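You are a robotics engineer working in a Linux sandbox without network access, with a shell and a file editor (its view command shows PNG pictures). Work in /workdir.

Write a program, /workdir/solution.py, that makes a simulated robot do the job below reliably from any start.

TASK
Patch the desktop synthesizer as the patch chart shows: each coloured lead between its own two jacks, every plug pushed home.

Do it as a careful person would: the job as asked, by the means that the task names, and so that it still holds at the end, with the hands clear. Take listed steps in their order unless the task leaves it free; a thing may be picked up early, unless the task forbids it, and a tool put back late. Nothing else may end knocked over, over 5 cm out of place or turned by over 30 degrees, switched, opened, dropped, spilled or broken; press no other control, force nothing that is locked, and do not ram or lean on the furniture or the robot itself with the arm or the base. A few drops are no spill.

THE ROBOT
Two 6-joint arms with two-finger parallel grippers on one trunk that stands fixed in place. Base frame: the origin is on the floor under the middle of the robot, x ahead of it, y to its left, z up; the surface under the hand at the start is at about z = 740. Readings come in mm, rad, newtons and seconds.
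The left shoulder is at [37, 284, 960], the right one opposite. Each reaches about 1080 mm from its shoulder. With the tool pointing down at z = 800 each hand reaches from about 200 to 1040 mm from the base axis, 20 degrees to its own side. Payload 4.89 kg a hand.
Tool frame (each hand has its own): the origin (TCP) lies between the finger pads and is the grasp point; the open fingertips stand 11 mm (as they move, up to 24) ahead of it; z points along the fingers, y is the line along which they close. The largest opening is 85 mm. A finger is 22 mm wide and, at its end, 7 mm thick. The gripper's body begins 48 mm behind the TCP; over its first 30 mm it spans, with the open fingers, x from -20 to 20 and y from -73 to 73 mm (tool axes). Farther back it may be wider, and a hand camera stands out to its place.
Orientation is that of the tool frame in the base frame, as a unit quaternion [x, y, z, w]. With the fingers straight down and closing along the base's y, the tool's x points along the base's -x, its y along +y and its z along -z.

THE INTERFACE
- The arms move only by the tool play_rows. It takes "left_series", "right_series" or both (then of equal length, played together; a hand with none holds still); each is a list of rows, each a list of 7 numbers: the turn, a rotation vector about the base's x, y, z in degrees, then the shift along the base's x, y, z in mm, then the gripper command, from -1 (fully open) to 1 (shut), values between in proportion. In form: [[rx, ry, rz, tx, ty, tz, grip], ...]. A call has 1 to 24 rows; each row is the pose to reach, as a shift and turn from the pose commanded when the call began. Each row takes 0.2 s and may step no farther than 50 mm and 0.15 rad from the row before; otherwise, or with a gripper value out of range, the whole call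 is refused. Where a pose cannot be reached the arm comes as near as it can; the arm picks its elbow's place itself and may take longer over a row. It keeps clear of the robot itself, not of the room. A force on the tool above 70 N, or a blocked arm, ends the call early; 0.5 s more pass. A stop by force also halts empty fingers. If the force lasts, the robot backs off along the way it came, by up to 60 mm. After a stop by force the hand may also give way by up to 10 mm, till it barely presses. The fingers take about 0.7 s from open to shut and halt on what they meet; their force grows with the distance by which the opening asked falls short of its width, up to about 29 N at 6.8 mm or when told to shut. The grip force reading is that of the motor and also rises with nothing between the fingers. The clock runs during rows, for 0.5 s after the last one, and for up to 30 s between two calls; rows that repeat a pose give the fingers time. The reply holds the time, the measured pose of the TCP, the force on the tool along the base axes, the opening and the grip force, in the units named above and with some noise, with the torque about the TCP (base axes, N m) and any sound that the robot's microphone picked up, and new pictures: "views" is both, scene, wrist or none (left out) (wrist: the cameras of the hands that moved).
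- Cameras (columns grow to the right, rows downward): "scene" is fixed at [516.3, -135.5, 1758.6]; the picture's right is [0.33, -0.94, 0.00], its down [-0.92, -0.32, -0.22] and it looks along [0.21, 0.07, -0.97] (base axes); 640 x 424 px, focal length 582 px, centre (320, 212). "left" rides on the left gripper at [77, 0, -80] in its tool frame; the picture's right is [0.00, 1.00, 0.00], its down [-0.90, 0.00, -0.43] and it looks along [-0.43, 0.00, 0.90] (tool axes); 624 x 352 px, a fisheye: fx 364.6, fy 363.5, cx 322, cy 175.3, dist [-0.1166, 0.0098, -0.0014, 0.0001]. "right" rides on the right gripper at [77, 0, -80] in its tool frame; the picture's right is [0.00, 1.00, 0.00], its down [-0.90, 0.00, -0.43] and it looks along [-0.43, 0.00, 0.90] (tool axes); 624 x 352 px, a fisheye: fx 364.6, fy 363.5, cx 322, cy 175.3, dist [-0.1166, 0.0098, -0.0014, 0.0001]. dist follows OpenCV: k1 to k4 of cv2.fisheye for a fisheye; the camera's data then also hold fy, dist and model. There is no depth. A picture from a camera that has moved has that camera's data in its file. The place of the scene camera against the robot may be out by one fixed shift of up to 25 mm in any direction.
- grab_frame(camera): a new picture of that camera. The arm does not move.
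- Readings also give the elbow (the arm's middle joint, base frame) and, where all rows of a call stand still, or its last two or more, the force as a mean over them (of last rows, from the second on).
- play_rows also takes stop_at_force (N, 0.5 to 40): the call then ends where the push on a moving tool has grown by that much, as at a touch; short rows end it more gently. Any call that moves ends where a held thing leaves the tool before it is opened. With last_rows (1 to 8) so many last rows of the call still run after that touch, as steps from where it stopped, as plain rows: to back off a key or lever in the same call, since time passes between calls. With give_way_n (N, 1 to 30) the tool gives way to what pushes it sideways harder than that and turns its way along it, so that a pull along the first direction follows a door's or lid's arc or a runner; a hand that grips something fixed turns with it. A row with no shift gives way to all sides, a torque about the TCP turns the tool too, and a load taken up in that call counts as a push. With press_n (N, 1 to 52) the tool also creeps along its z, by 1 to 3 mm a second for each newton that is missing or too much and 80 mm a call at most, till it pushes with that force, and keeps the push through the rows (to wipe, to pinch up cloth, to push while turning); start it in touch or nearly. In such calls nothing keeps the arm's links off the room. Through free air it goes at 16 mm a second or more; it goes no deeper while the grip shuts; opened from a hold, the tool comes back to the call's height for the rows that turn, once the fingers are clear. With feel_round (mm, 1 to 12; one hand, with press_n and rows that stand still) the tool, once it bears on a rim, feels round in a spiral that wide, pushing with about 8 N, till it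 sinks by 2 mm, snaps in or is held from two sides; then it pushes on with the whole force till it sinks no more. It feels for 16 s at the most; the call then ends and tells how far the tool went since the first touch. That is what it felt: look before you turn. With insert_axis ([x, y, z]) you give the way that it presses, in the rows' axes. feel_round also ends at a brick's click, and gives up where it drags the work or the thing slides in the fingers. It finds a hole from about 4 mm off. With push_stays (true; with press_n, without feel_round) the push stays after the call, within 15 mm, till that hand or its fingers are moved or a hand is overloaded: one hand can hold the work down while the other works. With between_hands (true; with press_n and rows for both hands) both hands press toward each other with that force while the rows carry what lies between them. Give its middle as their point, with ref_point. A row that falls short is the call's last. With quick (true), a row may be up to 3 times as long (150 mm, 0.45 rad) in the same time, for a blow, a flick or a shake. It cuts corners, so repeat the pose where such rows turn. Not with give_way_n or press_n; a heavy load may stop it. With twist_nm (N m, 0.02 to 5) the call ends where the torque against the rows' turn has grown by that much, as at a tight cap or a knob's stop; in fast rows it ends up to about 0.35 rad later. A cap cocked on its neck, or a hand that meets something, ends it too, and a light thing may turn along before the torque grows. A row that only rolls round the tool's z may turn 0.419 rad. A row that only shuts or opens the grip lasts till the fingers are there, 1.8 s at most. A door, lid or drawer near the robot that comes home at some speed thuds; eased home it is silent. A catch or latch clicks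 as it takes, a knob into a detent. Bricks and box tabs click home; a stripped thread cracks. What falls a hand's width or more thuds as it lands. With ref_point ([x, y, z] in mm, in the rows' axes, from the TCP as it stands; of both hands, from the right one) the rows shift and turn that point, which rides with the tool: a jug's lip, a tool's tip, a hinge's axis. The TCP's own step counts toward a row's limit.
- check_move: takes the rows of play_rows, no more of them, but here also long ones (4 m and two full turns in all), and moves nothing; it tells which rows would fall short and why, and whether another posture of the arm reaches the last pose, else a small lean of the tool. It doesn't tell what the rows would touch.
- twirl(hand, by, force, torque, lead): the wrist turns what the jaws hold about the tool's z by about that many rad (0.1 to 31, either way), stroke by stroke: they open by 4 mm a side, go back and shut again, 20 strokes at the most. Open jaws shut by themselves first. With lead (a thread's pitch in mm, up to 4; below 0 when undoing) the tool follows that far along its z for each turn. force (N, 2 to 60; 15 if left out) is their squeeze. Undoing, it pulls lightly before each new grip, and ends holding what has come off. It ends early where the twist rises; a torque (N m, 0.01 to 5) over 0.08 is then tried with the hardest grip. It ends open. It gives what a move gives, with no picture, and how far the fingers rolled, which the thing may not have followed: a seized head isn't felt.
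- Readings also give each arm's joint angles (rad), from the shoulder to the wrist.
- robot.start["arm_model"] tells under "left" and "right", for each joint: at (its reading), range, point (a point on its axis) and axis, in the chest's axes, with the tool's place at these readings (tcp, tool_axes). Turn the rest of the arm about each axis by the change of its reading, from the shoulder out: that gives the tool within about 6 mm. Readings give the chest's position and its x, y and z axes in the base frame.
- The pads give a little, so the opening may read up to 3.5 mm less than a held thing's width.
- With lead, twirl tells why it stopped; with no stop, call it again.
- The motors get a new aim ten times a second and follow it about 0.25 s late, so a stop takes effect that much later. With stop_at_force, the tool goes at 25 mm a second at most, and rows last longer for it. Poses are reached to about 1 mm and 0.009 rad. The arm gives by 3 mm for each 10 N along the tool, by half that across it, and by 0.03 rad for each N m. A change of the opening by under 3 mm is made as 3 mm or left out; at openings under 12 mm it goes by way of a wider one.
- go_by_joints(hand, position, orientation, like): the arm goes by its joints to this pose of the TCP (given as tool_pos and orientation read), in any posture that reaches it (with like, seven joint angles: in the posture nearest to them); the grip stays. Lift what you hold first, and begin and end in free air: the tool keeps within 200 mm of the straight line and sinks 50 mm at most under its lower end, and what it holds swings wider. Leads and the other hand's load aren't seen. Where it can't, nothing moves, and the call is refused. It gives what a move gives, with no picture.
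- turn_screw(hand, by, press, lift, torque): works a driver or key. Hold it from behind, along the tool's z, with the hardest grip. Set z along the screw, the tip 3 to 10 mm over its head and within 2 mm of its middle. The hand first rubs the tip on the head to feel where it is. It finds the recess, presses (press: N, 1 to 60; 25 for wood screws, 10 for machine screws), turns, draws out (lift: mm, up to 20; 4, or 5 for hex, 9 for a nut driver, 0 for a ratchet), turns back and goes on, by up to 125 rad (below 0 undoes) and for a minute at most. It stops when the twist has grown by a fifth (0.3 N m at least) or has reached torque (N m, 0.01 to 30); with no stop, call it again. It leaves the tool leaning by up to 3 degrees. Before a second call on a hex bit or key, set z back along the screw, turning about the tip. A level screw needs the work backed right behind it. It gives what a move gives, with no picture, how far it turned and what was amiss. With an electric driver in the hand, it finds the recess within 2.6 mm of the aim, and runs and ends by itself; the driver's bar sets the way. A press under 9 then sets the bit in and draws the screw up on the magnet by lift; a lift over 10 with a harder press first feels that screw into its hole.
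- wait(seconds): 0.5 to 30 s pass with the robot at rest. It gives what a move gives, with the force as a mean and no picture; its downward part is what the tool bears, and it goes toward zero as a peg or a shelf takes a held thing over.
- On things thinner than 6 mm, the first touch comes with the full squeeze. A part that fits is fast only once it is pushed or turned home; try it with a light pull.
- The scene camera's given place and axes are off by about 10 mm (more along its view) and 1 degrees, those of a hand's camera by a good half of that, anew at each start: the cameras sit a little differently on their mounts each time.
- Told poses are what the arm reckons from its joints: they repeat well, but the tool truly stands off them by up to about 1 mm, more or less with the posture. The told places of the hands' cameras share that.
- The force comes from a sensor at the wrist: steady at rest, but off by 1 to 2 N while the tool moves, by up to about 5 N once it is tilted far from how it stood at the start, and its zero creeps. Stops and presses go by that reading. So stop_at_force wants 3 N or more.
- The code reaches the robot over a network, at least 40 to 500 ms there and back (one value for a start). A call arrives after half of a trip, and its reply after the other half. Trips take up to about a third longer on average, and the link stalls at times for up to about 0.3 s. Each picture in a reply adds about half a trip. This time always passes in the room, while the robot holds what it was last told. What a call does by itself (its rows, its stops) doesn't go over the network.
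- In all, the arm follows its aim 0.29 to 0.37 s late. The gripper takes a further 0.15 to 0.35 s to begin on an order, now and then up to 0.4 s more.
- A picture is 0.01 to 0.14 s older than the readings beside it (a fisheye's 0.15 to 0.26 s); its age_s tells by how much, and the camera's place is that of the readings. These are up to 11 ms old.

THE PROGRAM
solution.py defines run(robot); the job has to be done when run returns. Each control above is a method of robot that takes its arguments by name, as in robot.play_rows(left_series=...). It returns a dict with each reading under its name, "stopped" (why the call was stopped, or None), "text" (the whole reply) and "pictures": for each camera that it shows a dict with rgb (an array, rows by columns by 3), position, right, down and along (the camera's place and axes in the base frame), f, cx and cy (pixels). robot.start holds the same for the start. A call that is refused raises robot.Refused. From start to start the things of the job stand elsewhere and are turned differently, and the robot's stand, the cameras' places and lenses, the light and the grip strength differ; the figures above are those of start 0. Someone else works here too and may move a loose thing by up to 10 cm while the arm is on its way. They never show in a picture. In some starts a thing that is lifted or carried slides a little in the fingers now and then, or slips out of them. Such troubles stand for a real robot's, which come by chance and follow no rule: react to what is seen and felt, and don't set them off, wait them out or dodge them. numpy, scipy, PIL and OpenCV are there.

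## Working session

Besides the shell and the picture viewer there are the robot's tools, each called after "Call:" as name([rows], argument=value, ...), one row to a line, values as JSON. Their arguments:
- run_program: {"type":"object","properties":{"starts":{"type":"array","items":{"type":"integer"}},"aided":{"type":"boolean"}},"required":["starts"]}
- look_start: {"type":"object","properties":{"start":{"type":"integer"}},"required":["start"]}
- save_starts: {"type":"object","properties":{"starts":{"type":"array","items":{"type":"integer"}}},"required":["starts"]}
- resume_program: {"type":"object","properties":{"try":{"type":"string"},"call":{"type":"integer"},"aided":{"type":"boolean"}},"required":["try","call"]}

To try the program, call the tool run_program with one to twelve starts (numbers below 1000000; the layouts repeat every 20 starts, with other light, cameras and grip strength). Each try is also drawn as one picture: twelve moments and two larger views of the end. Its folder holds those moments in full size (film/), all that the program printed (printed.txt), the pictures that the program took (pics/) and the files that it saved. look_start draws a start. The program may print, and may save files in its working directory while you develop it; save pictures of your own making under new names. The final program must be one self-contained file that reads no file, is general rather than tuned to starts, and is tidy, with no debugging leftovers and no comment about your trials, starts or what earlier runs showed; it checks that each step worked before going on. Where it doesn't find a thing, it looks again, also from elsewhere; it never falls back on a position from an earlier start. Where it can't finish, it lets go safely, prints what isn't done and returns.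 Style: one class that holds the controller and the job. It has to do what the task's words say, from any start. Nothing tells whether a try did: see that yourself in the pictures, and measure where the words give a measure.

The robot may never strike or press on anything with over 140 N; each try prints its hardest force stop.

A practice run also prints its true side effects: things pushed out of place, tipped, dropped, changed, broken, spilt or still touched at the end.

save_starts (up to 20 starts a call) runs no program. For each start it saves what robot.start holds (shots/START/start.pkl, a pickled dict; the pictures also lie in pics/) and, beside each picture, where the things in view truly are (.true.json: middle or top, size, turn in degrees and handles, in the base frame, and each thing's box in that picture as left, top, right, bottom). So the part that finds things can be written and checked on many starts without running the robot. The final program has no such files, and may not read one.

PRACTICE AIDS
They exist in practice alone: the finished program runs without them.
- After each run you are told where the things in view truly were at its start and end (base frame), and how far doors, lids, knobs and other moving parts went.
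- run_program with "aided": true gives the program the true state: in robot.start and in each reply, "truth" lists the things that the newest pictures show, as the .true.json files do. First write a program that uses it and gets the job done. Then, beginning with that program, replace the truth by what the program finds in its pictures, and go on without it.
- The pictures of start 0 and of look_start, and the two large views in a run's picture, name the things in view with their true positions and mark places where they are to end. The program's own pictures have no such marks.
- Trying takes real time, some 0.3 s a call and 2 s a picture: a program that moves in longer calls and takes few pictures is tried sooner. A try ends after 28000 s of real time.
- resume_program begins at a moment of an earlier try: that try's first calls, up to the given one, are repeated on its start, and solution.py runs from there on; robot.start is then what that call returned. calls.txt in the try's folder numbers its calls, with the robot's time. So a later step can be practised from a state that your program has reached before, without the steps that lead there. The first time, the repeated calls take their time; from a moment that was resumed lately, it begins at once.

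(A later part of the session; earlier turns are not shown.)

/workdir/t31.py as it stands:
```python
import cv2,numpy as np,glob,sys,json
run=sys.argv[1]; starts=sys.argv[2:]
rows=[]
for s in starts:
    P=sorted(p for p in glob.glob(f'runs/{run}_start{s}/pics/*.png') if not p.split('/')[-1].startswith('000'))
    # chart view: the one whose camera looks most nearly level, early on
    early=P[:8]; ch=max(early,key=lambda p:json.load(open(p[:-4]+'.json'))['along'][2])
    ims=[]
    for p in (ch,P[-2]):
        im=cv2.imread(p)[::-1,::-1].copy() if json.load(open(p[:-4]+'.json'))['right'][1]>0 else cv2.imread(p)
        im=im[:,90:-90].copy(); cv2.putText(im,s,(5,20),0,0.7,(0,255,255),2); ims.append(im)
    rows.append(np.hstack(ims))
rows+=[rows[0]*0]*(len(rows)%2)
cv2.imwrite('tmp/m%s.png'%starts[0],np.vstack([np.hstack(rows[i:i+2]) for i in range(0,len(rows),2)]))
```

View /workdir/tmp/m150.png

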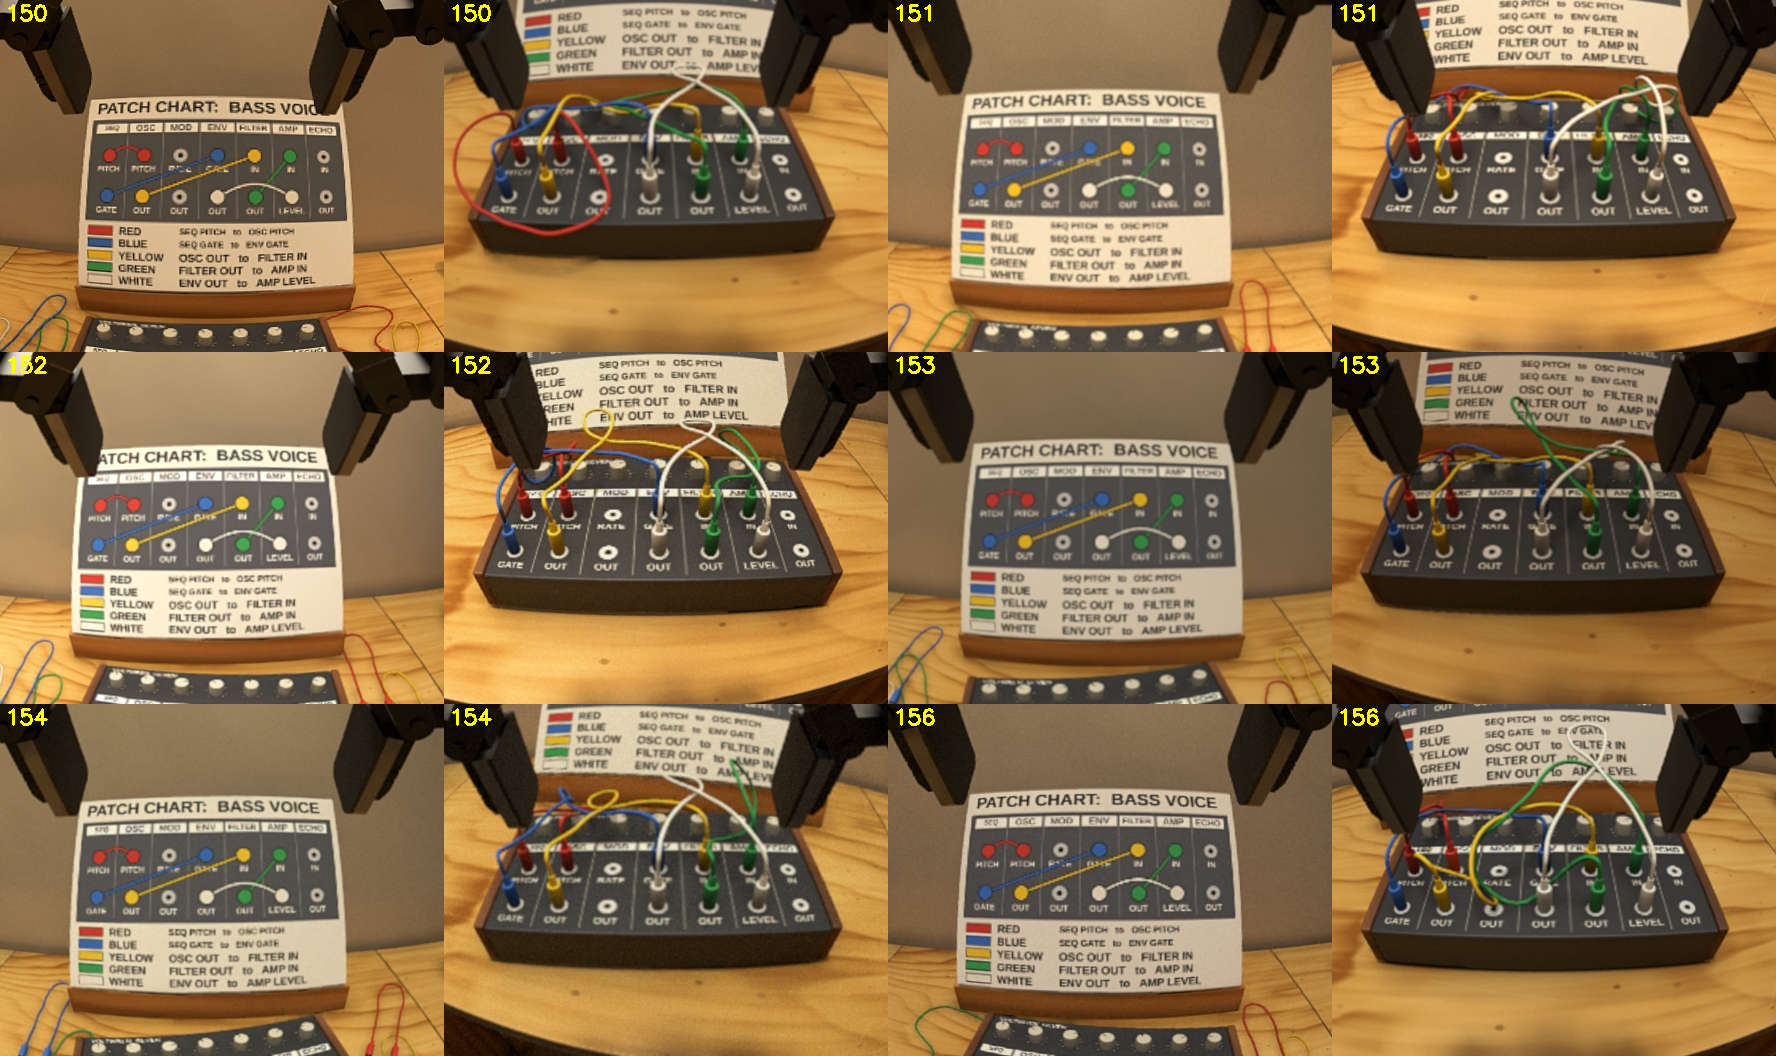

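View /workdir/tmp/m157.png

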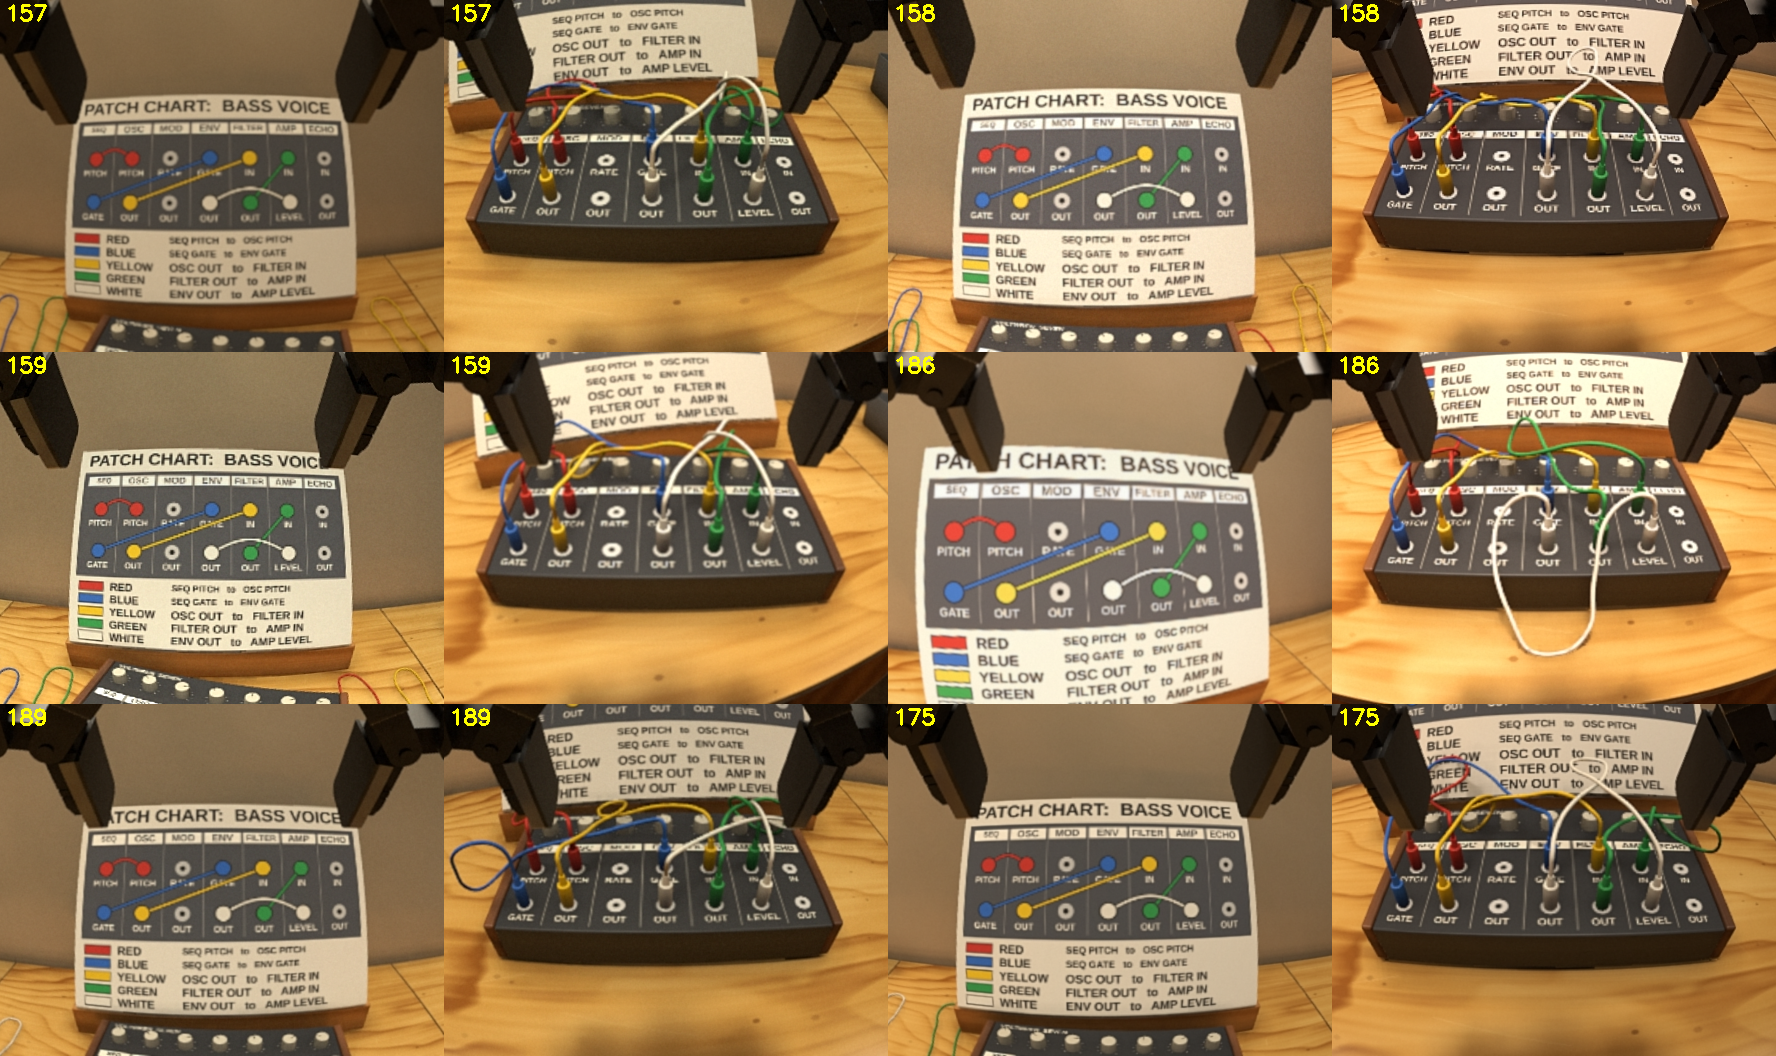

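```bash
cd /workdir && cp final.py tmp/final_v12.py && cp p0_head.py tmp/p0_v12.py && cp p1_job.py tmp/p1_v12.py && cp final.py solution.py && python3 -c "import solution" && grep -c "note\|pickle\|open(" solution.py
```

```text
0
```

Call:
run_program(starts=[186,200,201,202,203,204,205,206,207,208,209,213], aided=false)

```text
start 186: the program ran to its end; ended at 1546 s after 506 calls; force stops 0; side effects: none; picture: runs/044_start186/film.png
truly, at the start (base frame, mm): red synth lead middle [823.0, -274.0, 742.0]; red mini plug middle [707.0, -253.0, 746.0], turned 91.0 degrees; red mini plug middle [708.0, -293.0, 746.0], turned 91.0 degrees; blue synth lead middle [827.0, 200.0, 745.0]; blue mini plug middle [741.0, 279.0, 746.0], turned 62.0 degrees; blue mini plug middle [715.0, 247.0, 746.0], turned 58.0 degrees; yellow synth lead middle [723.0, -367.0, 742.0]; yellow mini plug middle [626.0, -297.0, 746.0], turned 64.0 degrees; yellow mini plug middle [608.0, -333.0, 746.0], turned 64.0 degrees; green synth lead middle [816.0, 160.0, 745.0]; green mini plug middle [698.0, 187.0, 746.0], turned 80.0 degrees; green mini plug middle [699.0, 151.0, 746.0], turned 80.0 degrees; white synth lead middle [712.0, 293.0, 742.0]; white mini plug middle [617.0, 306.0, 746.0], turned 58.0 degrees; white mini plug middle [596.0, 272.0, 746.0], turned 58.0 degrees; valve middle [611.0, 470.0, 791.0], turned -90.0 degrees
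truly, at the end (base frame, mm): red synth lead middle [802.0, 58.0, 814.0]; red mini plug middle [732.0, 87.0, 800.0], turned 3.0 degrees; red mini plug middle [730.0, 45.0, 800.0], turned 100.0 degrees; blue synth lead middle [777.0, 36.0, 827.0]; blue mini plug middle [684.0, 89.0, 800.0], turned 112.0 degrees; blue mini plug middle [726.0, -39.0, 800.0], turned 102.0 degrees; yellow synth lead middle [764.0, 3.0, 823.0]; yellow mini plug middle [682.0, 47.0, 800.0], turned -25.0 degrees; yellow mini plug middle [724.0, -81.0, 800.0], turned 87.0 degrees; green synth lead middle [766.0, -64.0, 839.0]; green mini plug middle [676.0, -79.0, 800.0], turned 93.0 degrees; green mini plug middle [722.0, -123.0, 800.0], turned 137.0 degrees; white synth lead middle [655.0, -36.0, 805.0]; white mini plug middle [675.0, -121.0, 800.0], turned 129.0 degrees; white mini plug middle [678.0, -37.0, 800.0], turned 81.0 degrees; valve middle [611.0, 470.0, 791.0], turned -90.0 degrees
Trouble: the fingers met something beside the green plug.
Trouble: the fingers met something beside the green plug.
All leads are patched.

start 200: the program ran to its end; ended at 1306 s after 478 calls; force stops 0; side effects: none; picture: runs/044_start200/film.png
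truly, at the start (base frame, mm): red synth lead middle [783.0, -330.0, 742.0]; red mini plug middle [665.0, -354.0, 746.0], turned 111.0 degrees; red mini plug middle [680.0, -391.0, 746.0], turned 111.0 degrees; blue synth lead middle [722.0, 114.0, 742.0]; blue mini plug middle [607.0, 131.0, 746.0], turned 82.0 degrees; blue mini plug middle [602.0, 91.0, 746.0], turned 82.0 degrees; yellow synth lead middle [836.0, -480.0, 742.0]; yellow mini plug middle [725.0, -435.0, 746.0], turned 77.0 degrees; yellow mini plug middle [716.0, -474.0, 746.0], turned 77.0 degrees; green synth lead middle [800.0, 68.0, 742.0]; green mini plug middle [681.0, 86.0, 746.0], turned 91.0 degrees; green mini plug middle [682.0, 46.0, 746.0], turned 91.0 degrees; white synth lead middle [726.0, 255.0, 742.0]; white mini plug middle [607.0, 248.0, 746.0], turned 103.0 degrees; white mini plug middle [616.0, 209.0, 746.0], turned 103.0 degrees; valve middle [611.0, 370.0, 791.0], turned -90.0 degrees
truly, at the end (base frame, mm): red synth lead middle [786.0, -43.0, 812.0]; red mini plug middle [715.0, -31.0, 800.0], turned -14.0 degrees; red mini plug middle [718.0, -73.0, 800.0], turned 101.0 degrees; blue synth lead middle [759.0, -66.0, 817.0]; blue mini plug middle [667.0, -34.0, 800.0], turned 11.0 degrees; blue mini plug middle [723.0, -157.0, 800.0], turned 90.0 degrees; yellow synth lead middle [754.0, -108.0, 826.0]; yellow mini plug middle [670.0, -76.0, 800.0], turned -9.0 degrees; yellow mini plug middle [726.0, -199.0, 800.0], turned 95.0 degrees; green synth lead middle [757.0, -165.0, 833.0]; green mini plug middle [678.0, -202.0, 800.0], turned 99.0 degrees; green mini plug middle [728.0, -241.0, 800.0], turned 136.0 degrees; white synth lead middle [743.0, -183.0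, 846.0]; white mini plug middle [680.0, -244.0, 800.0], turned 140.0 degrees; white mini plug middle [675.0, -160.0, 800.0], turned 103.0 degrees; valve cage middle [626.0, 625.0, 857.0], turned -90.0 degrees
All leads are patched.

start 201: the program ran to its end; ended at 1501 s after 491 calls; force stops 0; side effects: none; picture: runs/044_start201/film.png
truly, at the start (base frame, mm): red synth lead middle [826.0, -224.0, 742.0]; red mini plug middle [710.0, -209.0, 746.0], turned 97.0 degrees; red mini plug middle [715.0, -249.0, 746.0], turned 97.0 degrees; blue synth lead middle [872.0, 270.0, 743.0]; blue mini plug middle [765.0, 319.0, 746.0], turned 71.0 degrees; blue mini plug middle [751.0, 281.0, 746.0], turned 71.0 degrees; yellow synth lead middle [777.0, -332.0, 742.0]; yellow mini plug middle [665.0, -290.0, 746.0], turned 79.0 degrees; yellow mini plug middle [658.0, -330.0, 746.0], turned 79.0 degrees; green synth lead middle [847.0, 210.0, 742.0]; green mini plug middle [761.0, 218.0, 746.0], turned 106.0 degrees; green mini plug middle [772.0, 180.0, 746.0], turned 106.0 degrees; white synth lead middle [855.0, 375.0, 742.0]; white mini plug middle [741.0, 412.0, 746.0], turned 82.0 degrees; white mini plug middle [735.0, 372.0, 746.0], turned 82.0 degrees; valve middle [681.0, 520.0, 791.0], turned -90.0 degrees
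truly, at the end (base frame, mm): red synth lead middle [807.0, 91.0, 809.0]; red mini plug middle [739.0, 107.0, 800.0], turned -16.0 degrees; red mini plug middle [739.0, 65.0, 800.0], turned 86.0 degrees; blue synth lead middle [750.0, 91.0, 851.0]; blue mini plug middle [691.0, 107.0, 800.0], turned 124.0 degrees; blue mini plug middle [739.0, -19.0, 800.0], turned 94.0 degrees; yellow synth lead middle [773.0, 24.0, 831.0]; yellow mini plug middle [739.0, -61.0, 800.0], turned 89.0 degrees; yellow mini plug middle [691.0, 65.0, 800.0], turned -143.0 degrees; green synth lead middle [748.0, -98.0, 845.0]; green mini plug middle [691.0, -61.0, 800.0], turned 87.0 degrees; green mini plug middle [739.0, -103.0, 800.0], turned 106.0 degrees; white synth lead middle [763.0, -53.0, 845.0]; white mini plug middle [692.0, -103.0, 800.0], turned 8.0 degrees; white mini plug middle [691.0, -19.0, 800.0], turned 88.0 degrees; valve middle [611.0, 520.0, 791.0], turned -90.0 degrees
Trouble: the fingers met something beside the blue plug.
Trouble: the fingers met something beside the blue plug.
All leads are patched.

start 202: the program ran to its end; ended at 1242 s after 476 calls; force stops 0; side effects: none; picture: runs/044_start202/film.png
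truly, at the start (base frame, mm): red synth lead middle [775.0, -248.0, 742.0]; red mini plug middle [678.0, -178.0, 746.0], turned 64.0 degrees; red mini plug middle [661.0, -214.0, 746.0], turned 64.0 degrees; blue synth lead middle [639.0, 293.0, 744.0]; blue mini plug middle [553.0, 372.0, 746.0], turned 53.0 degrees; blue mini plug middle [529.0, 340.0, 746.0], turned 53.0 degrees; yellow synth lead middle [671.0, -166.0, 744.0]; yellow mini plug middle [553.0, -161.0, 746.0], turned 96.0 degrees; yellow mini plug middle [557.0, -201.0, 746.0], turned 96.0 degrees; green synth lead middle [748.0, 356.0, 742.0]; green mini plug middle [629.0, 357.0, 746.0], turned 99.0 degrees; green mini plug middle [635.0, 317.0, 746.0], turned 99.0 degrees; white synth lead middle [673.0, 434.0, 742.0]; white mini plug middle [556.0, 455.0, 746.0], turned 90.0 degrees; white mini plug middle [555.0, 415.0, 746.0], turned 90.0 degrees; valve middle [581.0, 570.0, 791.0], turned -90.0 degrees
truly, at the end (base frame, mm): red synth lead middle [669.0, 172.0, 812.0]; red mini plug middle [597.0, 179.0, 800.0], turned -17.0 degrees; red mini plug middle [604.0, 138.0, 800.0], turned 96.0 degrees; blue synth lead middle [650.0, 146.0, 820.0]; blue mini plug middle [550.0, 171.0, 800.0], turned 90.0 degrees; blue mini plug middle [618.0, 55.0, 800.0], turned 97.0 degrees; yellow synth lead middle [648.0, 103.0, 824.0]; yellow mini plug middle [557.0, 130.0, 800.0], turned -32.0 degrees; yellow mini plug middle [625.0, 13.0, 800.0], turned 109.0 degrees; green synth lead middle [675.0, -2.0, 827.0]; green mini plug middle [577.0, 5.0, 800.0], turned 98.0 degrees; green mini plug middle [632.0, -28.0, 800.0], turned 135.0 degrees; white synth lead middle [648.0, 12.0, 841.0]; white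 mini plug middle [584.0, -36.0, 800.0], turned 107.0 degrees; white mini plug middle [570.0, 47.0, 800.0], turned 100.0 degrees; valve middle [511.0, 570.0, 791.0], turned -90.0 degrees
All leads are patched.

start 203: the program ran to its end; ended at 1270 s after 504 calls; force stops 0; side effects: none; picture: runs/044_start203/film.png
truly, at the start (base frame, mm): red synth lead middle [795.0, -325.0, 743.0]; red mini plug middle [676.0, -300.0, 746.0], turned 109.0 degrees; red mini plug middle [689.0, -338.0, 746.0], turned 109.0 degrees; blue synth lead middle [699.0, 180.0, 747.0]; blue mini plug middle [590.0, 226.0, 746.0], turned 76.0 degrees; blue mini plug middle [580.0, 188.0, 746.0], turned 75.0 degrees; yellow synth lead middle [716.0, -296.0, 742.0]; yellow mini plug middle [598.0, -320.0, 746.0], turned 111.0 degrees; yellow mini plug middle [613.0, -357.0, 746.0], turned 111.0 degrees; green synth lead middle [808.0, 206.0, 743.0]; green mini plug middle [698.0, 162.0, 746.0], turned 124.0 degrees; green mini plug middle [718.0, 127.0, 746.0], turned 116.0 degrees; white synth lead middle [793.0, 210.0, 745.0]; white mini plug middle [681.0, 247.0, 746.0], turned 86.0 degrees; white mini plug middle [672.0, 207.0, 746.0], turned 81.0 degrees; valve middle [561.0, 420.0, 791.0], turned -90.0 degrees
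truly, at the end (base frame, mm): red synth lead middle [624.0, 20.0, 817.0]; red mini plug middle [661.0, 40.0, 800.0], turned -68.0 degrees; red mini plug middle [664.0, -2.0, 800.0], turned 96.0 degrees; blue synth lead middle [692.0, 5.0, 826.0]; blue mini plug middle [613.0, 36.0, 800.0], turned 88.0 degrees; blue mini plug middle [670.0, -85.0, 800.0], turned 106.0 degrees; yellow synth lead middle [700.0, -36.0, 828.0]; yellow mini plug middle [616.0, -5.0, 800.0], turned -28.0 degrees; yellow mini plug middle [674.0, -127.0, 800.0], turned 100.0 degrees; green synth lead middle [719.0, -140.0, 818.0]; green mini plug middle [677.0, -169.0, 800.0], turned -61.0 degrees; green mini plug middle [626.0, -131.0, 800.0], turned 95.0 degrees; white synth lead middle [693.0, -128.0, 844.0]; white mini plug middle [623.0, -89.0, 800.0], turned -91.0 degrees; white mini plug middle [629.0, -173.0, 800.0], turned -76.0 degrees; valve middle [561.0, 420.0, 791.0], turned -90.0 degrees
All leads are patched.

start 204: the program ran to its end; ended at 1188 s after 443 calls; force stops 0; side effects: none; picture: runs/044_start204/film.png
truly, at the start (base frame, mm): red synth lead middle [772.0, -391.0, 742.0]; red mini plug middle [658.0, -364.0, 746.0], turned 82.0 degrees; red mini plug middle [652.0, -403.0, 746.0], turned 82.0 degrees; blue synth lead middle [885.0, 162.0, 743.0]; blue mini plug middle [766.0, 171.0, 746.0], turned 95.0 degrees; blue mini plug middle [769.0, 131.0, 746.0], turned 99.0 degrees; yellow synth lead middle [890.0, -464.0, 742.0]; yellow mini plug middle [775.0, -429.0, 746.0], turned 83.0 degrees; yellow mini plug middle [770.0, -469.0, 746.0], turned 83.0 degrees; green synth lead middle [790.0, 126.0, 742.0]; green mini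 plug middle [668.0, 105.0, 746.0], turned 110.0 degrees; green mini plug middle [688.0, 70.0, 746.0], turned 104.0 degrees; white synth lead middle [872.0, 241.0, 742.0]; white mini plug middle [753.0, 247.0, 746.0], turned 97.0 degrees; white mini plug middle [758.0, 207.0, 746.0], turned 97.0 degrees; valve middle [661.0, 370.0, 791.0], turned -90.0 degrees
truly, at the end (base frame, mm): red synth lead middle [859.0, -30.0, 811.0]; red mini plug middle [788.0, -23.0, 800.0], turned -56.0 degrees; red mini plug middle [792.0, -64.0, 800.0], turned 97.0 degrees; blue synth lead middle [804.0, -54.0, 842.0]; blue mini plug middle [740.0, -27.0, 800.0], turned -79.0 degrees; blue mini plug middle [799.0, -148.0, 800.0], turned 99.0 degrees; yellow synth lead middle [829.0, -99.0, 827.0]; yellow mini plug middle [744.0, -69.0, 800.0], turned -19.0 degrees; yellow mini plug middle [803.0, -190.0, 800.0], turned 96.0 degrees; green synth lead middle [828.0, -257.0, 825.0]; green mini plug middle [756.0, -194.0, 800.0], turned 94.0 degrees; green mini plug middle [807.0, -232.0, 800.0], turned -29.0 degrees; white synth lead middle [777.0, -127.0, 847.0]; white mini plug middle [760.0, -236.0, 800.0], turned 86.0 degrees; white mini plug middle [752.0, -152.0, 800.0], turned 96.0 degrees; brass thumb nut middle [676.0, 547.0, 905.0], turned -90.0 degrees
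All leads are patched.

start 205: the program ran to its end; ended at 2395 s after 829 calls; force stops 0; side effects: none; picture: runs/044_start205/film.png
truly, at the start (base frame, mm): red synth lead middle [893.0, -365.0, 742.0]; red mini plug middle [783.0, -356.0, 746.0], turned 117.0 degrees; red mini plug middle [801.0, -391.0, 746.0], turned 117.0 degrees; blue synth lead middle [938.0, 130.0, 742.0]; blue mini plug middle [827.0, 175.0, 746.0], turned 77.0 degrees; blue mini plug middle [818.0, 134.0, 746.0], turned 79.0 degrees; yellow synth lead middle [775.0, -406.0, 742.0]; yellow mini plug middle [657.0, -391.0, 746.0], turned 123.0 degrees; yellow mini plug middle [679.0, -424.0, 746.0], turned 123.0 degrees; green synth lead middle [795.0, 160.0, 742.0]; green mini plug middle [681.0, 122.0, 746.0], turned 118.0 degrees; green mini plug middle [700.0, 87.0, 746.0], turned 118.0 degrees; white synth lead middle [903.0, 255.0, 742.0]; white mini plug middle [784.0, 261.0, 746.0], turned 96.0 degrees; white mini plug middle [788.0, 222.0, 746.0], turned 96.0 degrees; valve middle [661.0, 370.0, 791.0], turned -90.0 degrees
truly, at the end (base frame, mm): red synth lead middle [833.0, -41.0, 820.0]; red mini plug middle [777.0, -22.0, 800.0], turned -97.0 degrees; red mini plug middle [779.0, -64.0, 800.0], turned 104.0 degrees; blue synth lead middle [719.0, -116.0, 808.0]; blue mini plug middle [783.0, -148.0, 800.0], turned 80.0 degrees; blue mini plug middle [729.0, -25.0, 800.0], turned 103.0 degrees; yellow synth lead middle [705.0, -126.0, 814.0]; yellow mini plug middle [731.0, -67.0, 800.0], turned -20.0 degrees; yellow mini plug middle [785.0, -190.0, 800.0], turned 93.0 degrees; green synth lead middle [829.0, -196.0, 821.0];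 green mini plug middle [787.0, -232.0, 800.0], turned 75.0 degrees; green mini plug middle [737.0, -193.0, 800.0], turned 89.0 degrees; white synth lead middle [808.0, -188.0, 839.0]; white mini plug middle [739.0, -234.0, 800.0], turned -26.0 degrees; white mini plug middle [735.0, -151.0, 800.0], turned 89.0 degrees; valve middle [661.0, 370.0, 791.0], turned -90.0 degrees
Trouble: a move fell short (stopped in row 8 (left hand): the force on the tool changed by as much as was asked; the commanded pose now lies on the row's line, as far along as the tool got).
Trouble: a move fell short (stopped in row 5 (left hand): the held thing left the tool; the commanded pose is now the measured one).
Trouble: the fingers didn't close on the blue plug alone.
Trouble: the plug gives way in the fingers.
All leads are patched.

start 206: the program ran to its end; ended at 1304 s after 469 calls; force stops 0; side effects: none; picture: runs/044_start206/film.png
truly, at the start (base frame, mm): red synth lead middle [823.0, -274.0, 742.0]; red mini plug middle [707.0, -254.0, 746.0], turned 91.0 degrees; red mini plug middle [707.0, -294.0, 746.0], turned 91.0 degrees; blue synth lead middle [828.0, 200.0, 745.0]; blue mini plug middle [741.0, 279.0, 746.0], turned 62.0 degrees; blue mini plug middle [715.0, 247.0, 746.0], turned 58.0 degrees; yellow synth lead middle [723.0, -367.0, 742.0]; yellow mini plug middle [626.0, -297.0, 746.0], turned 64.0 degrees; yellow mini plug middle [608.0, -333.0, 746.0], turned 64.0 degrees; green synth lead middle [816.0, 159.0, 745.0]; green mini plug middle [698.0, 187.0, 746.0], turned 80.0 degrees; green mini plug middle [699.0, 151.0, 746.0], turned 80.0 degrees; white synth lead middle [712.0, 293.0, 742.0]; white mini plug middle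 [617.0, 305.0, 746.0], turned 58.0 degrees; white mini plug middle [596.0, 272.0, 746.0], turned 58.0 degrees; desktop synthesizer middle [738.0, -40.0, 772.0], turned -93.0 degrees
truly, at the end (base frame, mm): red synth lead middle [802.0, 58.0, 813.0]; red mini plug middle [732.0, 87.0, 800.0], turned 6.0 degrees; red mini plug middle [730.0, 45.0, 800.0], turned 92.0 degrees; blue synth lead middle [777.0, 39.0, 827.0]; blue mini plug middle [684.0, 89.0, 800.0], turned 82.0 degrees; blue mini plug middle [726.0, -39.0, 800.0], turned 104.0 degrees; yellow synth lead middle [762.0, 1.0, 827.0]; yellow mini plug middle [724.0, -81.0, 800.0], turned 90.0 degrees; yellow mini plug middle [682.0, 47.0, 800.0], turned 120.0 degrees; green synth lead middle [770.0, -87.0, 835.0]; green mini plug middle [676.0, -79.0, 800.0], turned 84.0 degrees; green mini plug middle [722.0, -123.0, 800.0], turned 138.0 degrees; white synth lead middle [654.0, -37.0, 803.0]; white mini plug middle [675.0, -121.0, 800.0], turned 124.0 degrees; white mini plug middle [678.0, -37.0, 800.0], turned 89.0 degrees; valve middle [611.0, 470.0, 791.0], turned -90.0 degrees
Trouble: the fingers met something beside the green plug.
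All leads are patched.

start 207: the program ran to its end; ended at 1427 s after 477 calls; force stops 0; side effects: none; picture: runs/044_start207/film.png
truly, at the start (base frame, mm): red synth lead middle [845.0, -355.0, 742.0]; red mini plug middle [732.0, -314.0, 746.0], turned 80.0 degrees; red mini plug middle [725.0, -354.0, 746.0], turned 80.0 degrees; blue synth lead middle [786.0, 171.0, 742.0]; blue mini plug middle [681.0, 230.0, 746.0], turned 70.0 degrees; blue mini plug middle [668.0, 192.0, 746.0], turned 70.0 degrees; yellow synth lead middle [736.0, -419.0, 742.0]; yellow mini plug middle [635.0, -355.0, 746.0], turned 67.0 degrees; yellow mini plug middle [619.0, -391.0, 746.0], turned 67.0 degrees; green synth lead middle [718.0, 42.0, 742.0]; green mini plug middle [629.0, 122.0, 746.0], turned 58.0 degrees; green mini plug middle [607.0, 88.0, 746.0], turned 58.0 degrees; white synth lead middle [767.0, 274.0, 742.0]; white mini plug middle [652.0, 307.0, 746.0], turned 84.0 degrees; white mini plug middle [647.0, 267.0, 746.0], turned 84.0 degrees; valve middle [681.0, 420.0, 791.0], turned -90.0 degrees
truly, at the end (base frame, mm): red synth lead middle [823.0, -28.0, 812.0]; red mini plug middle [756.0, 0.0, 800.0], turned -48.0 degrees; red mini plug middle [751.0, -41.0, 800.0], turned 91.0 degrees; blue synth lead middle [797.0, -47.0, 823.0]; blue mini plug middle [708.0, 6.0, 800.0], turned 72.0 degrees; blue mini plug middle [742.0, -125.0, 800.0], turned 84.0 degrees; yellow synth lead middle [780.0, -87.0, 826.0]; yellow mini plug middle [738.0, -167.0, 800.0], turned 85.0 degrees; yellow mini plug middle [703.0, -36.0, 800.0], turned 170.0 degrees; green synth lead middle [765.0, -210.0, 829.0]; green mini plug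 middle [690.0, -162.0, 800.0], turned 86.0 degrees; green mini plug middle [733.0, -208.0, 800.0], turned -60.0 degrees; white synth lead middle [761.0, -167.0, 844.0]; white mini plug middle [685.0, -203.0, 800.0], turned 75.0 degrees; white mini plug middle [694.0, -120.0, 800.0], turned 85.0 degrees; valve middle [611.0, 420.0, 791.0], turned -90.0 degrees
All leads are patched.

start 208: the program ran to its end; ended at 2483 s after 948 calls; force stops 0; side effects: none; picture: runs/044_start208/film.png
truly, at the start (base frame, mm): red synth lead middle [779.0, -327.0, 742.0]; red mini plug middle [661.0, -308.0, 746.0], turned 91.0 degrees; red mini plug middle [661.0, -348.0, 746.0], turned 91.0 degrees; blue synth lead middle [907.0, 150.0, 742.0]; blue mini plug middle [789.0, 169.0, 746.0], turned 90.0 degrees; blue mini plug middle [789.0, 129.0, 746.0], turned 90.0 degrees; yellow synth lead middle [923.0, -378.0, 742.0]; yellow mini plug middle [803.0, -373.0, 746.0], turned 97.0 degrees; yellow mini plug middle [808.0, -413.0, 746.0], turned 97.0 degrees; green synth lead middle [772.0, 90.0, 742.0]; green mini plug middle [659.0, 130.0, 746.0], turned 80.0 degrees; green mini plug middle [652.0, 91.0, 746.0], turned 80.0 degrees; white synth lead middle [810.0, 193.0, 742.0]; white mini plug middle [706.0, 227.0, 746.0], turned 63.0 degrees; white mini plug middle [688.0, 191.0, 746.0], turned 63.0 degrees; valve middle [731.0, 420.0, 791.0], turned -90.0 degrees
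truly, at the end (base frame, mm): red synth lead middle [840.0, 59.0, 821.0]; red mini plug middle [788.0, 30.0, 800.0], turned -46.0 degrees; red mini plug middle [794.0, -12.0, 800.0], turned 115.0 degrees; blue synth lead middle [837.0, -6.0, 830.0]; blue mini plug middle [806.0, -95.0, 800.0], turned 89.0 degrees; blue mini plug middle [740.0, 23.0, 800.0], turned -61.0 degrees; yellow synth lead middle [758.0, -61.0, 827.0]; yellow mini plug middle [812.0, -136.0, 800.0], turned -108.0 degrees; yellow mini plug middle [746.0, -19.0, 801.0], turned -126.0 degrees; green synth lead middle [863.0, -154.0, 815.0]; green mini plug middle [765.0, -143.0, 800.0], turned 96.0 degrees; green mini plug middle [818.0, -178.0, 800.0], turned 133.0 degrees; white synth lead middle [754.0, -82.0, 828.0]; white mini plug middle [771.0, -185.0, 800.0], turned 127.0 degrees; white mini plug middle [759.0, -102.0, 801.0], turned 104.0 degrees; valve middle [661.0, 420.0, 791.0], turned -90.0 degrees
Trouble: a move fell short (stopped in row 20 (right hand): the force on the tool changed by as much as was asked; the commanded pose now lies on the row's line, as far along as the tool got).
Trouble: the plug gives way in the fingers.
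Trouble: the plug gives way in the fingers.
Trouble: the fingers met something beside the white plug.
Not done: not both plugs are home in yellow.

start 209: the program ran to its end; ended at 2712 s after 850 calls; force stops 0; side effects: none; picture: runs/044_start209/film.png
truly, at the start (base frame, mm): red synth lead middle [716.0, -159.0, 742.0]; red mini plug middle [596.0, -152.0, 746.0], turned 96.0 degrees; red mini plug middle [601.0, -191.0, 746.0], turned 96.0 degrees; blue synth lead middle [728.0, 345.0, 743.0]; blue mini plug middle [610.0, 327.0, 746.0], turned 109.0 degrees; blue mini plug middle [623.0, 289.0, 746.0], turned 109.0 degrees; yellow synth lead middle [711.0, -287.0, 742.0]; yellow mini plug middle [596.0, -256.0, 746.0], turned 85.0 degrees; yellow mini plug middle [592.0, -296.0, 746.0], turned 85.0 degrees; green synth lead middle [790.0, 192.0, 742.0]; green mini plug middle [693.0, 263.0, 746.0], turned 63.0 degrees; green mini plug middle [675.0, 227.0, 746.0], turned 63.0 degrees; white synth lead middle [819.0, 348.0, 743.0]; white mini plug middle [704.0, 380.0, 746.0], turned 83.0 degrees; white mini plug middle [700.0, 340.0, 746.0], turned 84.0 degrees; valve middle [611.0, 520.0, 791.0], turned -90.0 degrees
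truly, at the end (base frame, mm): red synth lead middle [842.0, 144.0, 816.0]; red mini plug middle [781.0, 136.0, 800.0], turned 90.0 degrees; red mini plug middle [779.0, 94.0, 800.0], turned 92.0 degrees; blue synth lead middle [822.0, 99.0, 822.0]; blue mini plug middle [734.0, 139.0, 800.0], turned 127.0 degrees; blue mini plug middle [774.0, 10.0, 800.0], turned 91.0 degrees; yellow synth lead middle [810.0, 47.0, 826.0]; yellow mini plug middle [771.0, -32.0, 800.0], turned 89.0 degrees; yellow mini plug middle [731.0, 97.0, 800.0], turned 128.0 degrees; green synth lead middle [800.0, -77.0, 828.0]; green mini plug middle [724.0, -29.0, 800.0], turned 84.0 degrees; green mini plug middle [769.0, -74.0, 800.0], turned -58.0 degrees; white synth lead middle [712.0, -66.0, 808.0]; white mini plug middle [726.0, 13.0, 800.0], turned -126.0 degrees; white mini plug middle [721.0, -71.0, 800.0], turned -169.0 degrees; valve middle [611.0, 520.0, 791.0], turned -90.0 degrees
Trouble: the fingers met something beside the white plug.
Trouble: the fingers met something beside the white plug.
Trouble: the fingers met something beside the white plug.
Trouble: the fingers met something beside the white plug.
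Trouble: the fingers met something beside the white plug.
Trouble: the fingers met something beside the white plug.
Trouble: the fingers met something beside the white plug.
Trouble: the fingers met something beside the white plug.
Trouble: the fingers met something beside the white plug.
Trouble: the fingers met something beside the white plug.
All leads are patched.

start 213: the program ran to its end; ended at 1361 s after 493 calls; force stops 0; side effects: none; picture: runs/044_start213/film.png
truly, at the start (base frame, mm): red synth lead middle [797.0, -346.0, 742.0]; red mini plug middle [685.0, -303.0, 746.0], turned 79.0 degrees; red mini plug middle [678.0, -342.0, 746.0], turned 79.0 degrees; blue synth lead middle [940.0, 210.0, 742.0]; blue mini plug middle [826.0, 240.0, 746.0], turned 86.0 degrees; blue mini plug middle [819.0, 194.0, 746.0], turned 92.0 degrees; yellow synth lead middle [879.0, -405.0, 742.0]; yellow mini plug middle [762.0, -378.0, 746.0], turned 86.0 degrees; yellow mini plug middle [760.0, -417.0, 746.0], turned 87.0 degrees; green synth lead middle [853.0, 177.0, 743.0]; green mini plug middle [736.0, 139.0, 746.0], turned 116.0 degrees; green mini plug middle [762.0, 107.0, 746.0], turned 116.0 degrees; white synth lead middle [768.0, 233.0, 742.0]; white mini plug middle [653.0, 264.0, 746.0], turned 84.0 degrees; white mini plug middle [649.0, 225.0, 746.0], turned 84.0 degrees; valve middle [661.0, 420.0, 791.0], turned -90.0 degrees
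truly, at the end (base frame, mm): red synth lead middle [832.0, 12.0, 812.0]; red mini plug middle [761.0, 23.0, 800.0], turned -39.0 degrees; red mini plug middle [766.0, -19.0, 800.0], turned 100.0 degrees; blue synth lead middle [812.0, -17.0, 822.0]; blue mini plug middle [713.0, 17.0, 800.0], turned 135.0 degrees; blue mini plug middle [776.0, -102.0, 800.0], turned 107.0 degrees; yellow synth lead middle [805.0, -52.0, 823.0]; yellow mini plug middle [718.0, -25.0, 800.0], turned -8.0 degrees; yellow mini plug middle [781.0, -144.0, 800.0], turned 100.0 degrees; green synth lead middle [818.0, -131.0, 833.0]; green mini plug middle [786.0, -186.0, 800.0], turned 143.0 degrees; green mini plug middle [733.0, -150.0, 800.0], turned 88.0 degrees; white synth lead middle [803.0, -142.0, 847.0]; white mini plug middle [738.0, -192.0, 800.0], turned 105.0 degrees; white mini plug middle [728.0, -108.0, 800.0], turned 95.0 degrees; brass thumb nut middle [676.0, 597.0, 905.0], turned -90.0 degrees
Trouble: the fingers met something beside the blue plug.
All leads are patched.
```

```bash
cd /workdir && cmp solution.py tmp/final_v12.py && echo same && ls && python3 t31.py 044 186 200 201 202 203 204 && python3 t31.py 044 205 206 207 208 209 213 && ls -la tmp/m186.png tmp/m205.png
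```

```text
same
__pycache__
base.py
cam.py
dataset.py
dry.py
final.py
job.py
lib.py
mk.sh
mont.py
mt.py
off.py
p0_head.py
p1_job.py
p2_dev.py
p3_res.py
p4_watch.py
pics
plan_view.py
pr.py
pr2.py
runs
shots
sm.py
solution.py
start0
stats.py
strip.py
t1.py
t10.py
t11.py
t12.py
t13.py
t14.py
t15.py
t16.py
t17.py
t18.py
t19.py
t2.py
t20.py
t21.py
t22.py
t23.py
t24.py
t25.py
t26.py
t27.py
t28.py
t29.py
t3.py
t30.py
t31.py
t32.py
t33.py
t34.py
t35.py
t36.py
t37.py
t38.py
t39.py
t4.py
t5.py
t6.py
t7.py
t8.py
t9.py
tmp
vis.py
vw.py
x1.py
x2.py
-rw-r--r-- 1 agent agent 2931699 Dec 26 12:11 tmp/m186.png
-rw-r--r-- 1 agent agent 2917978 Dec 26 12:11 tmp/m205.png
```

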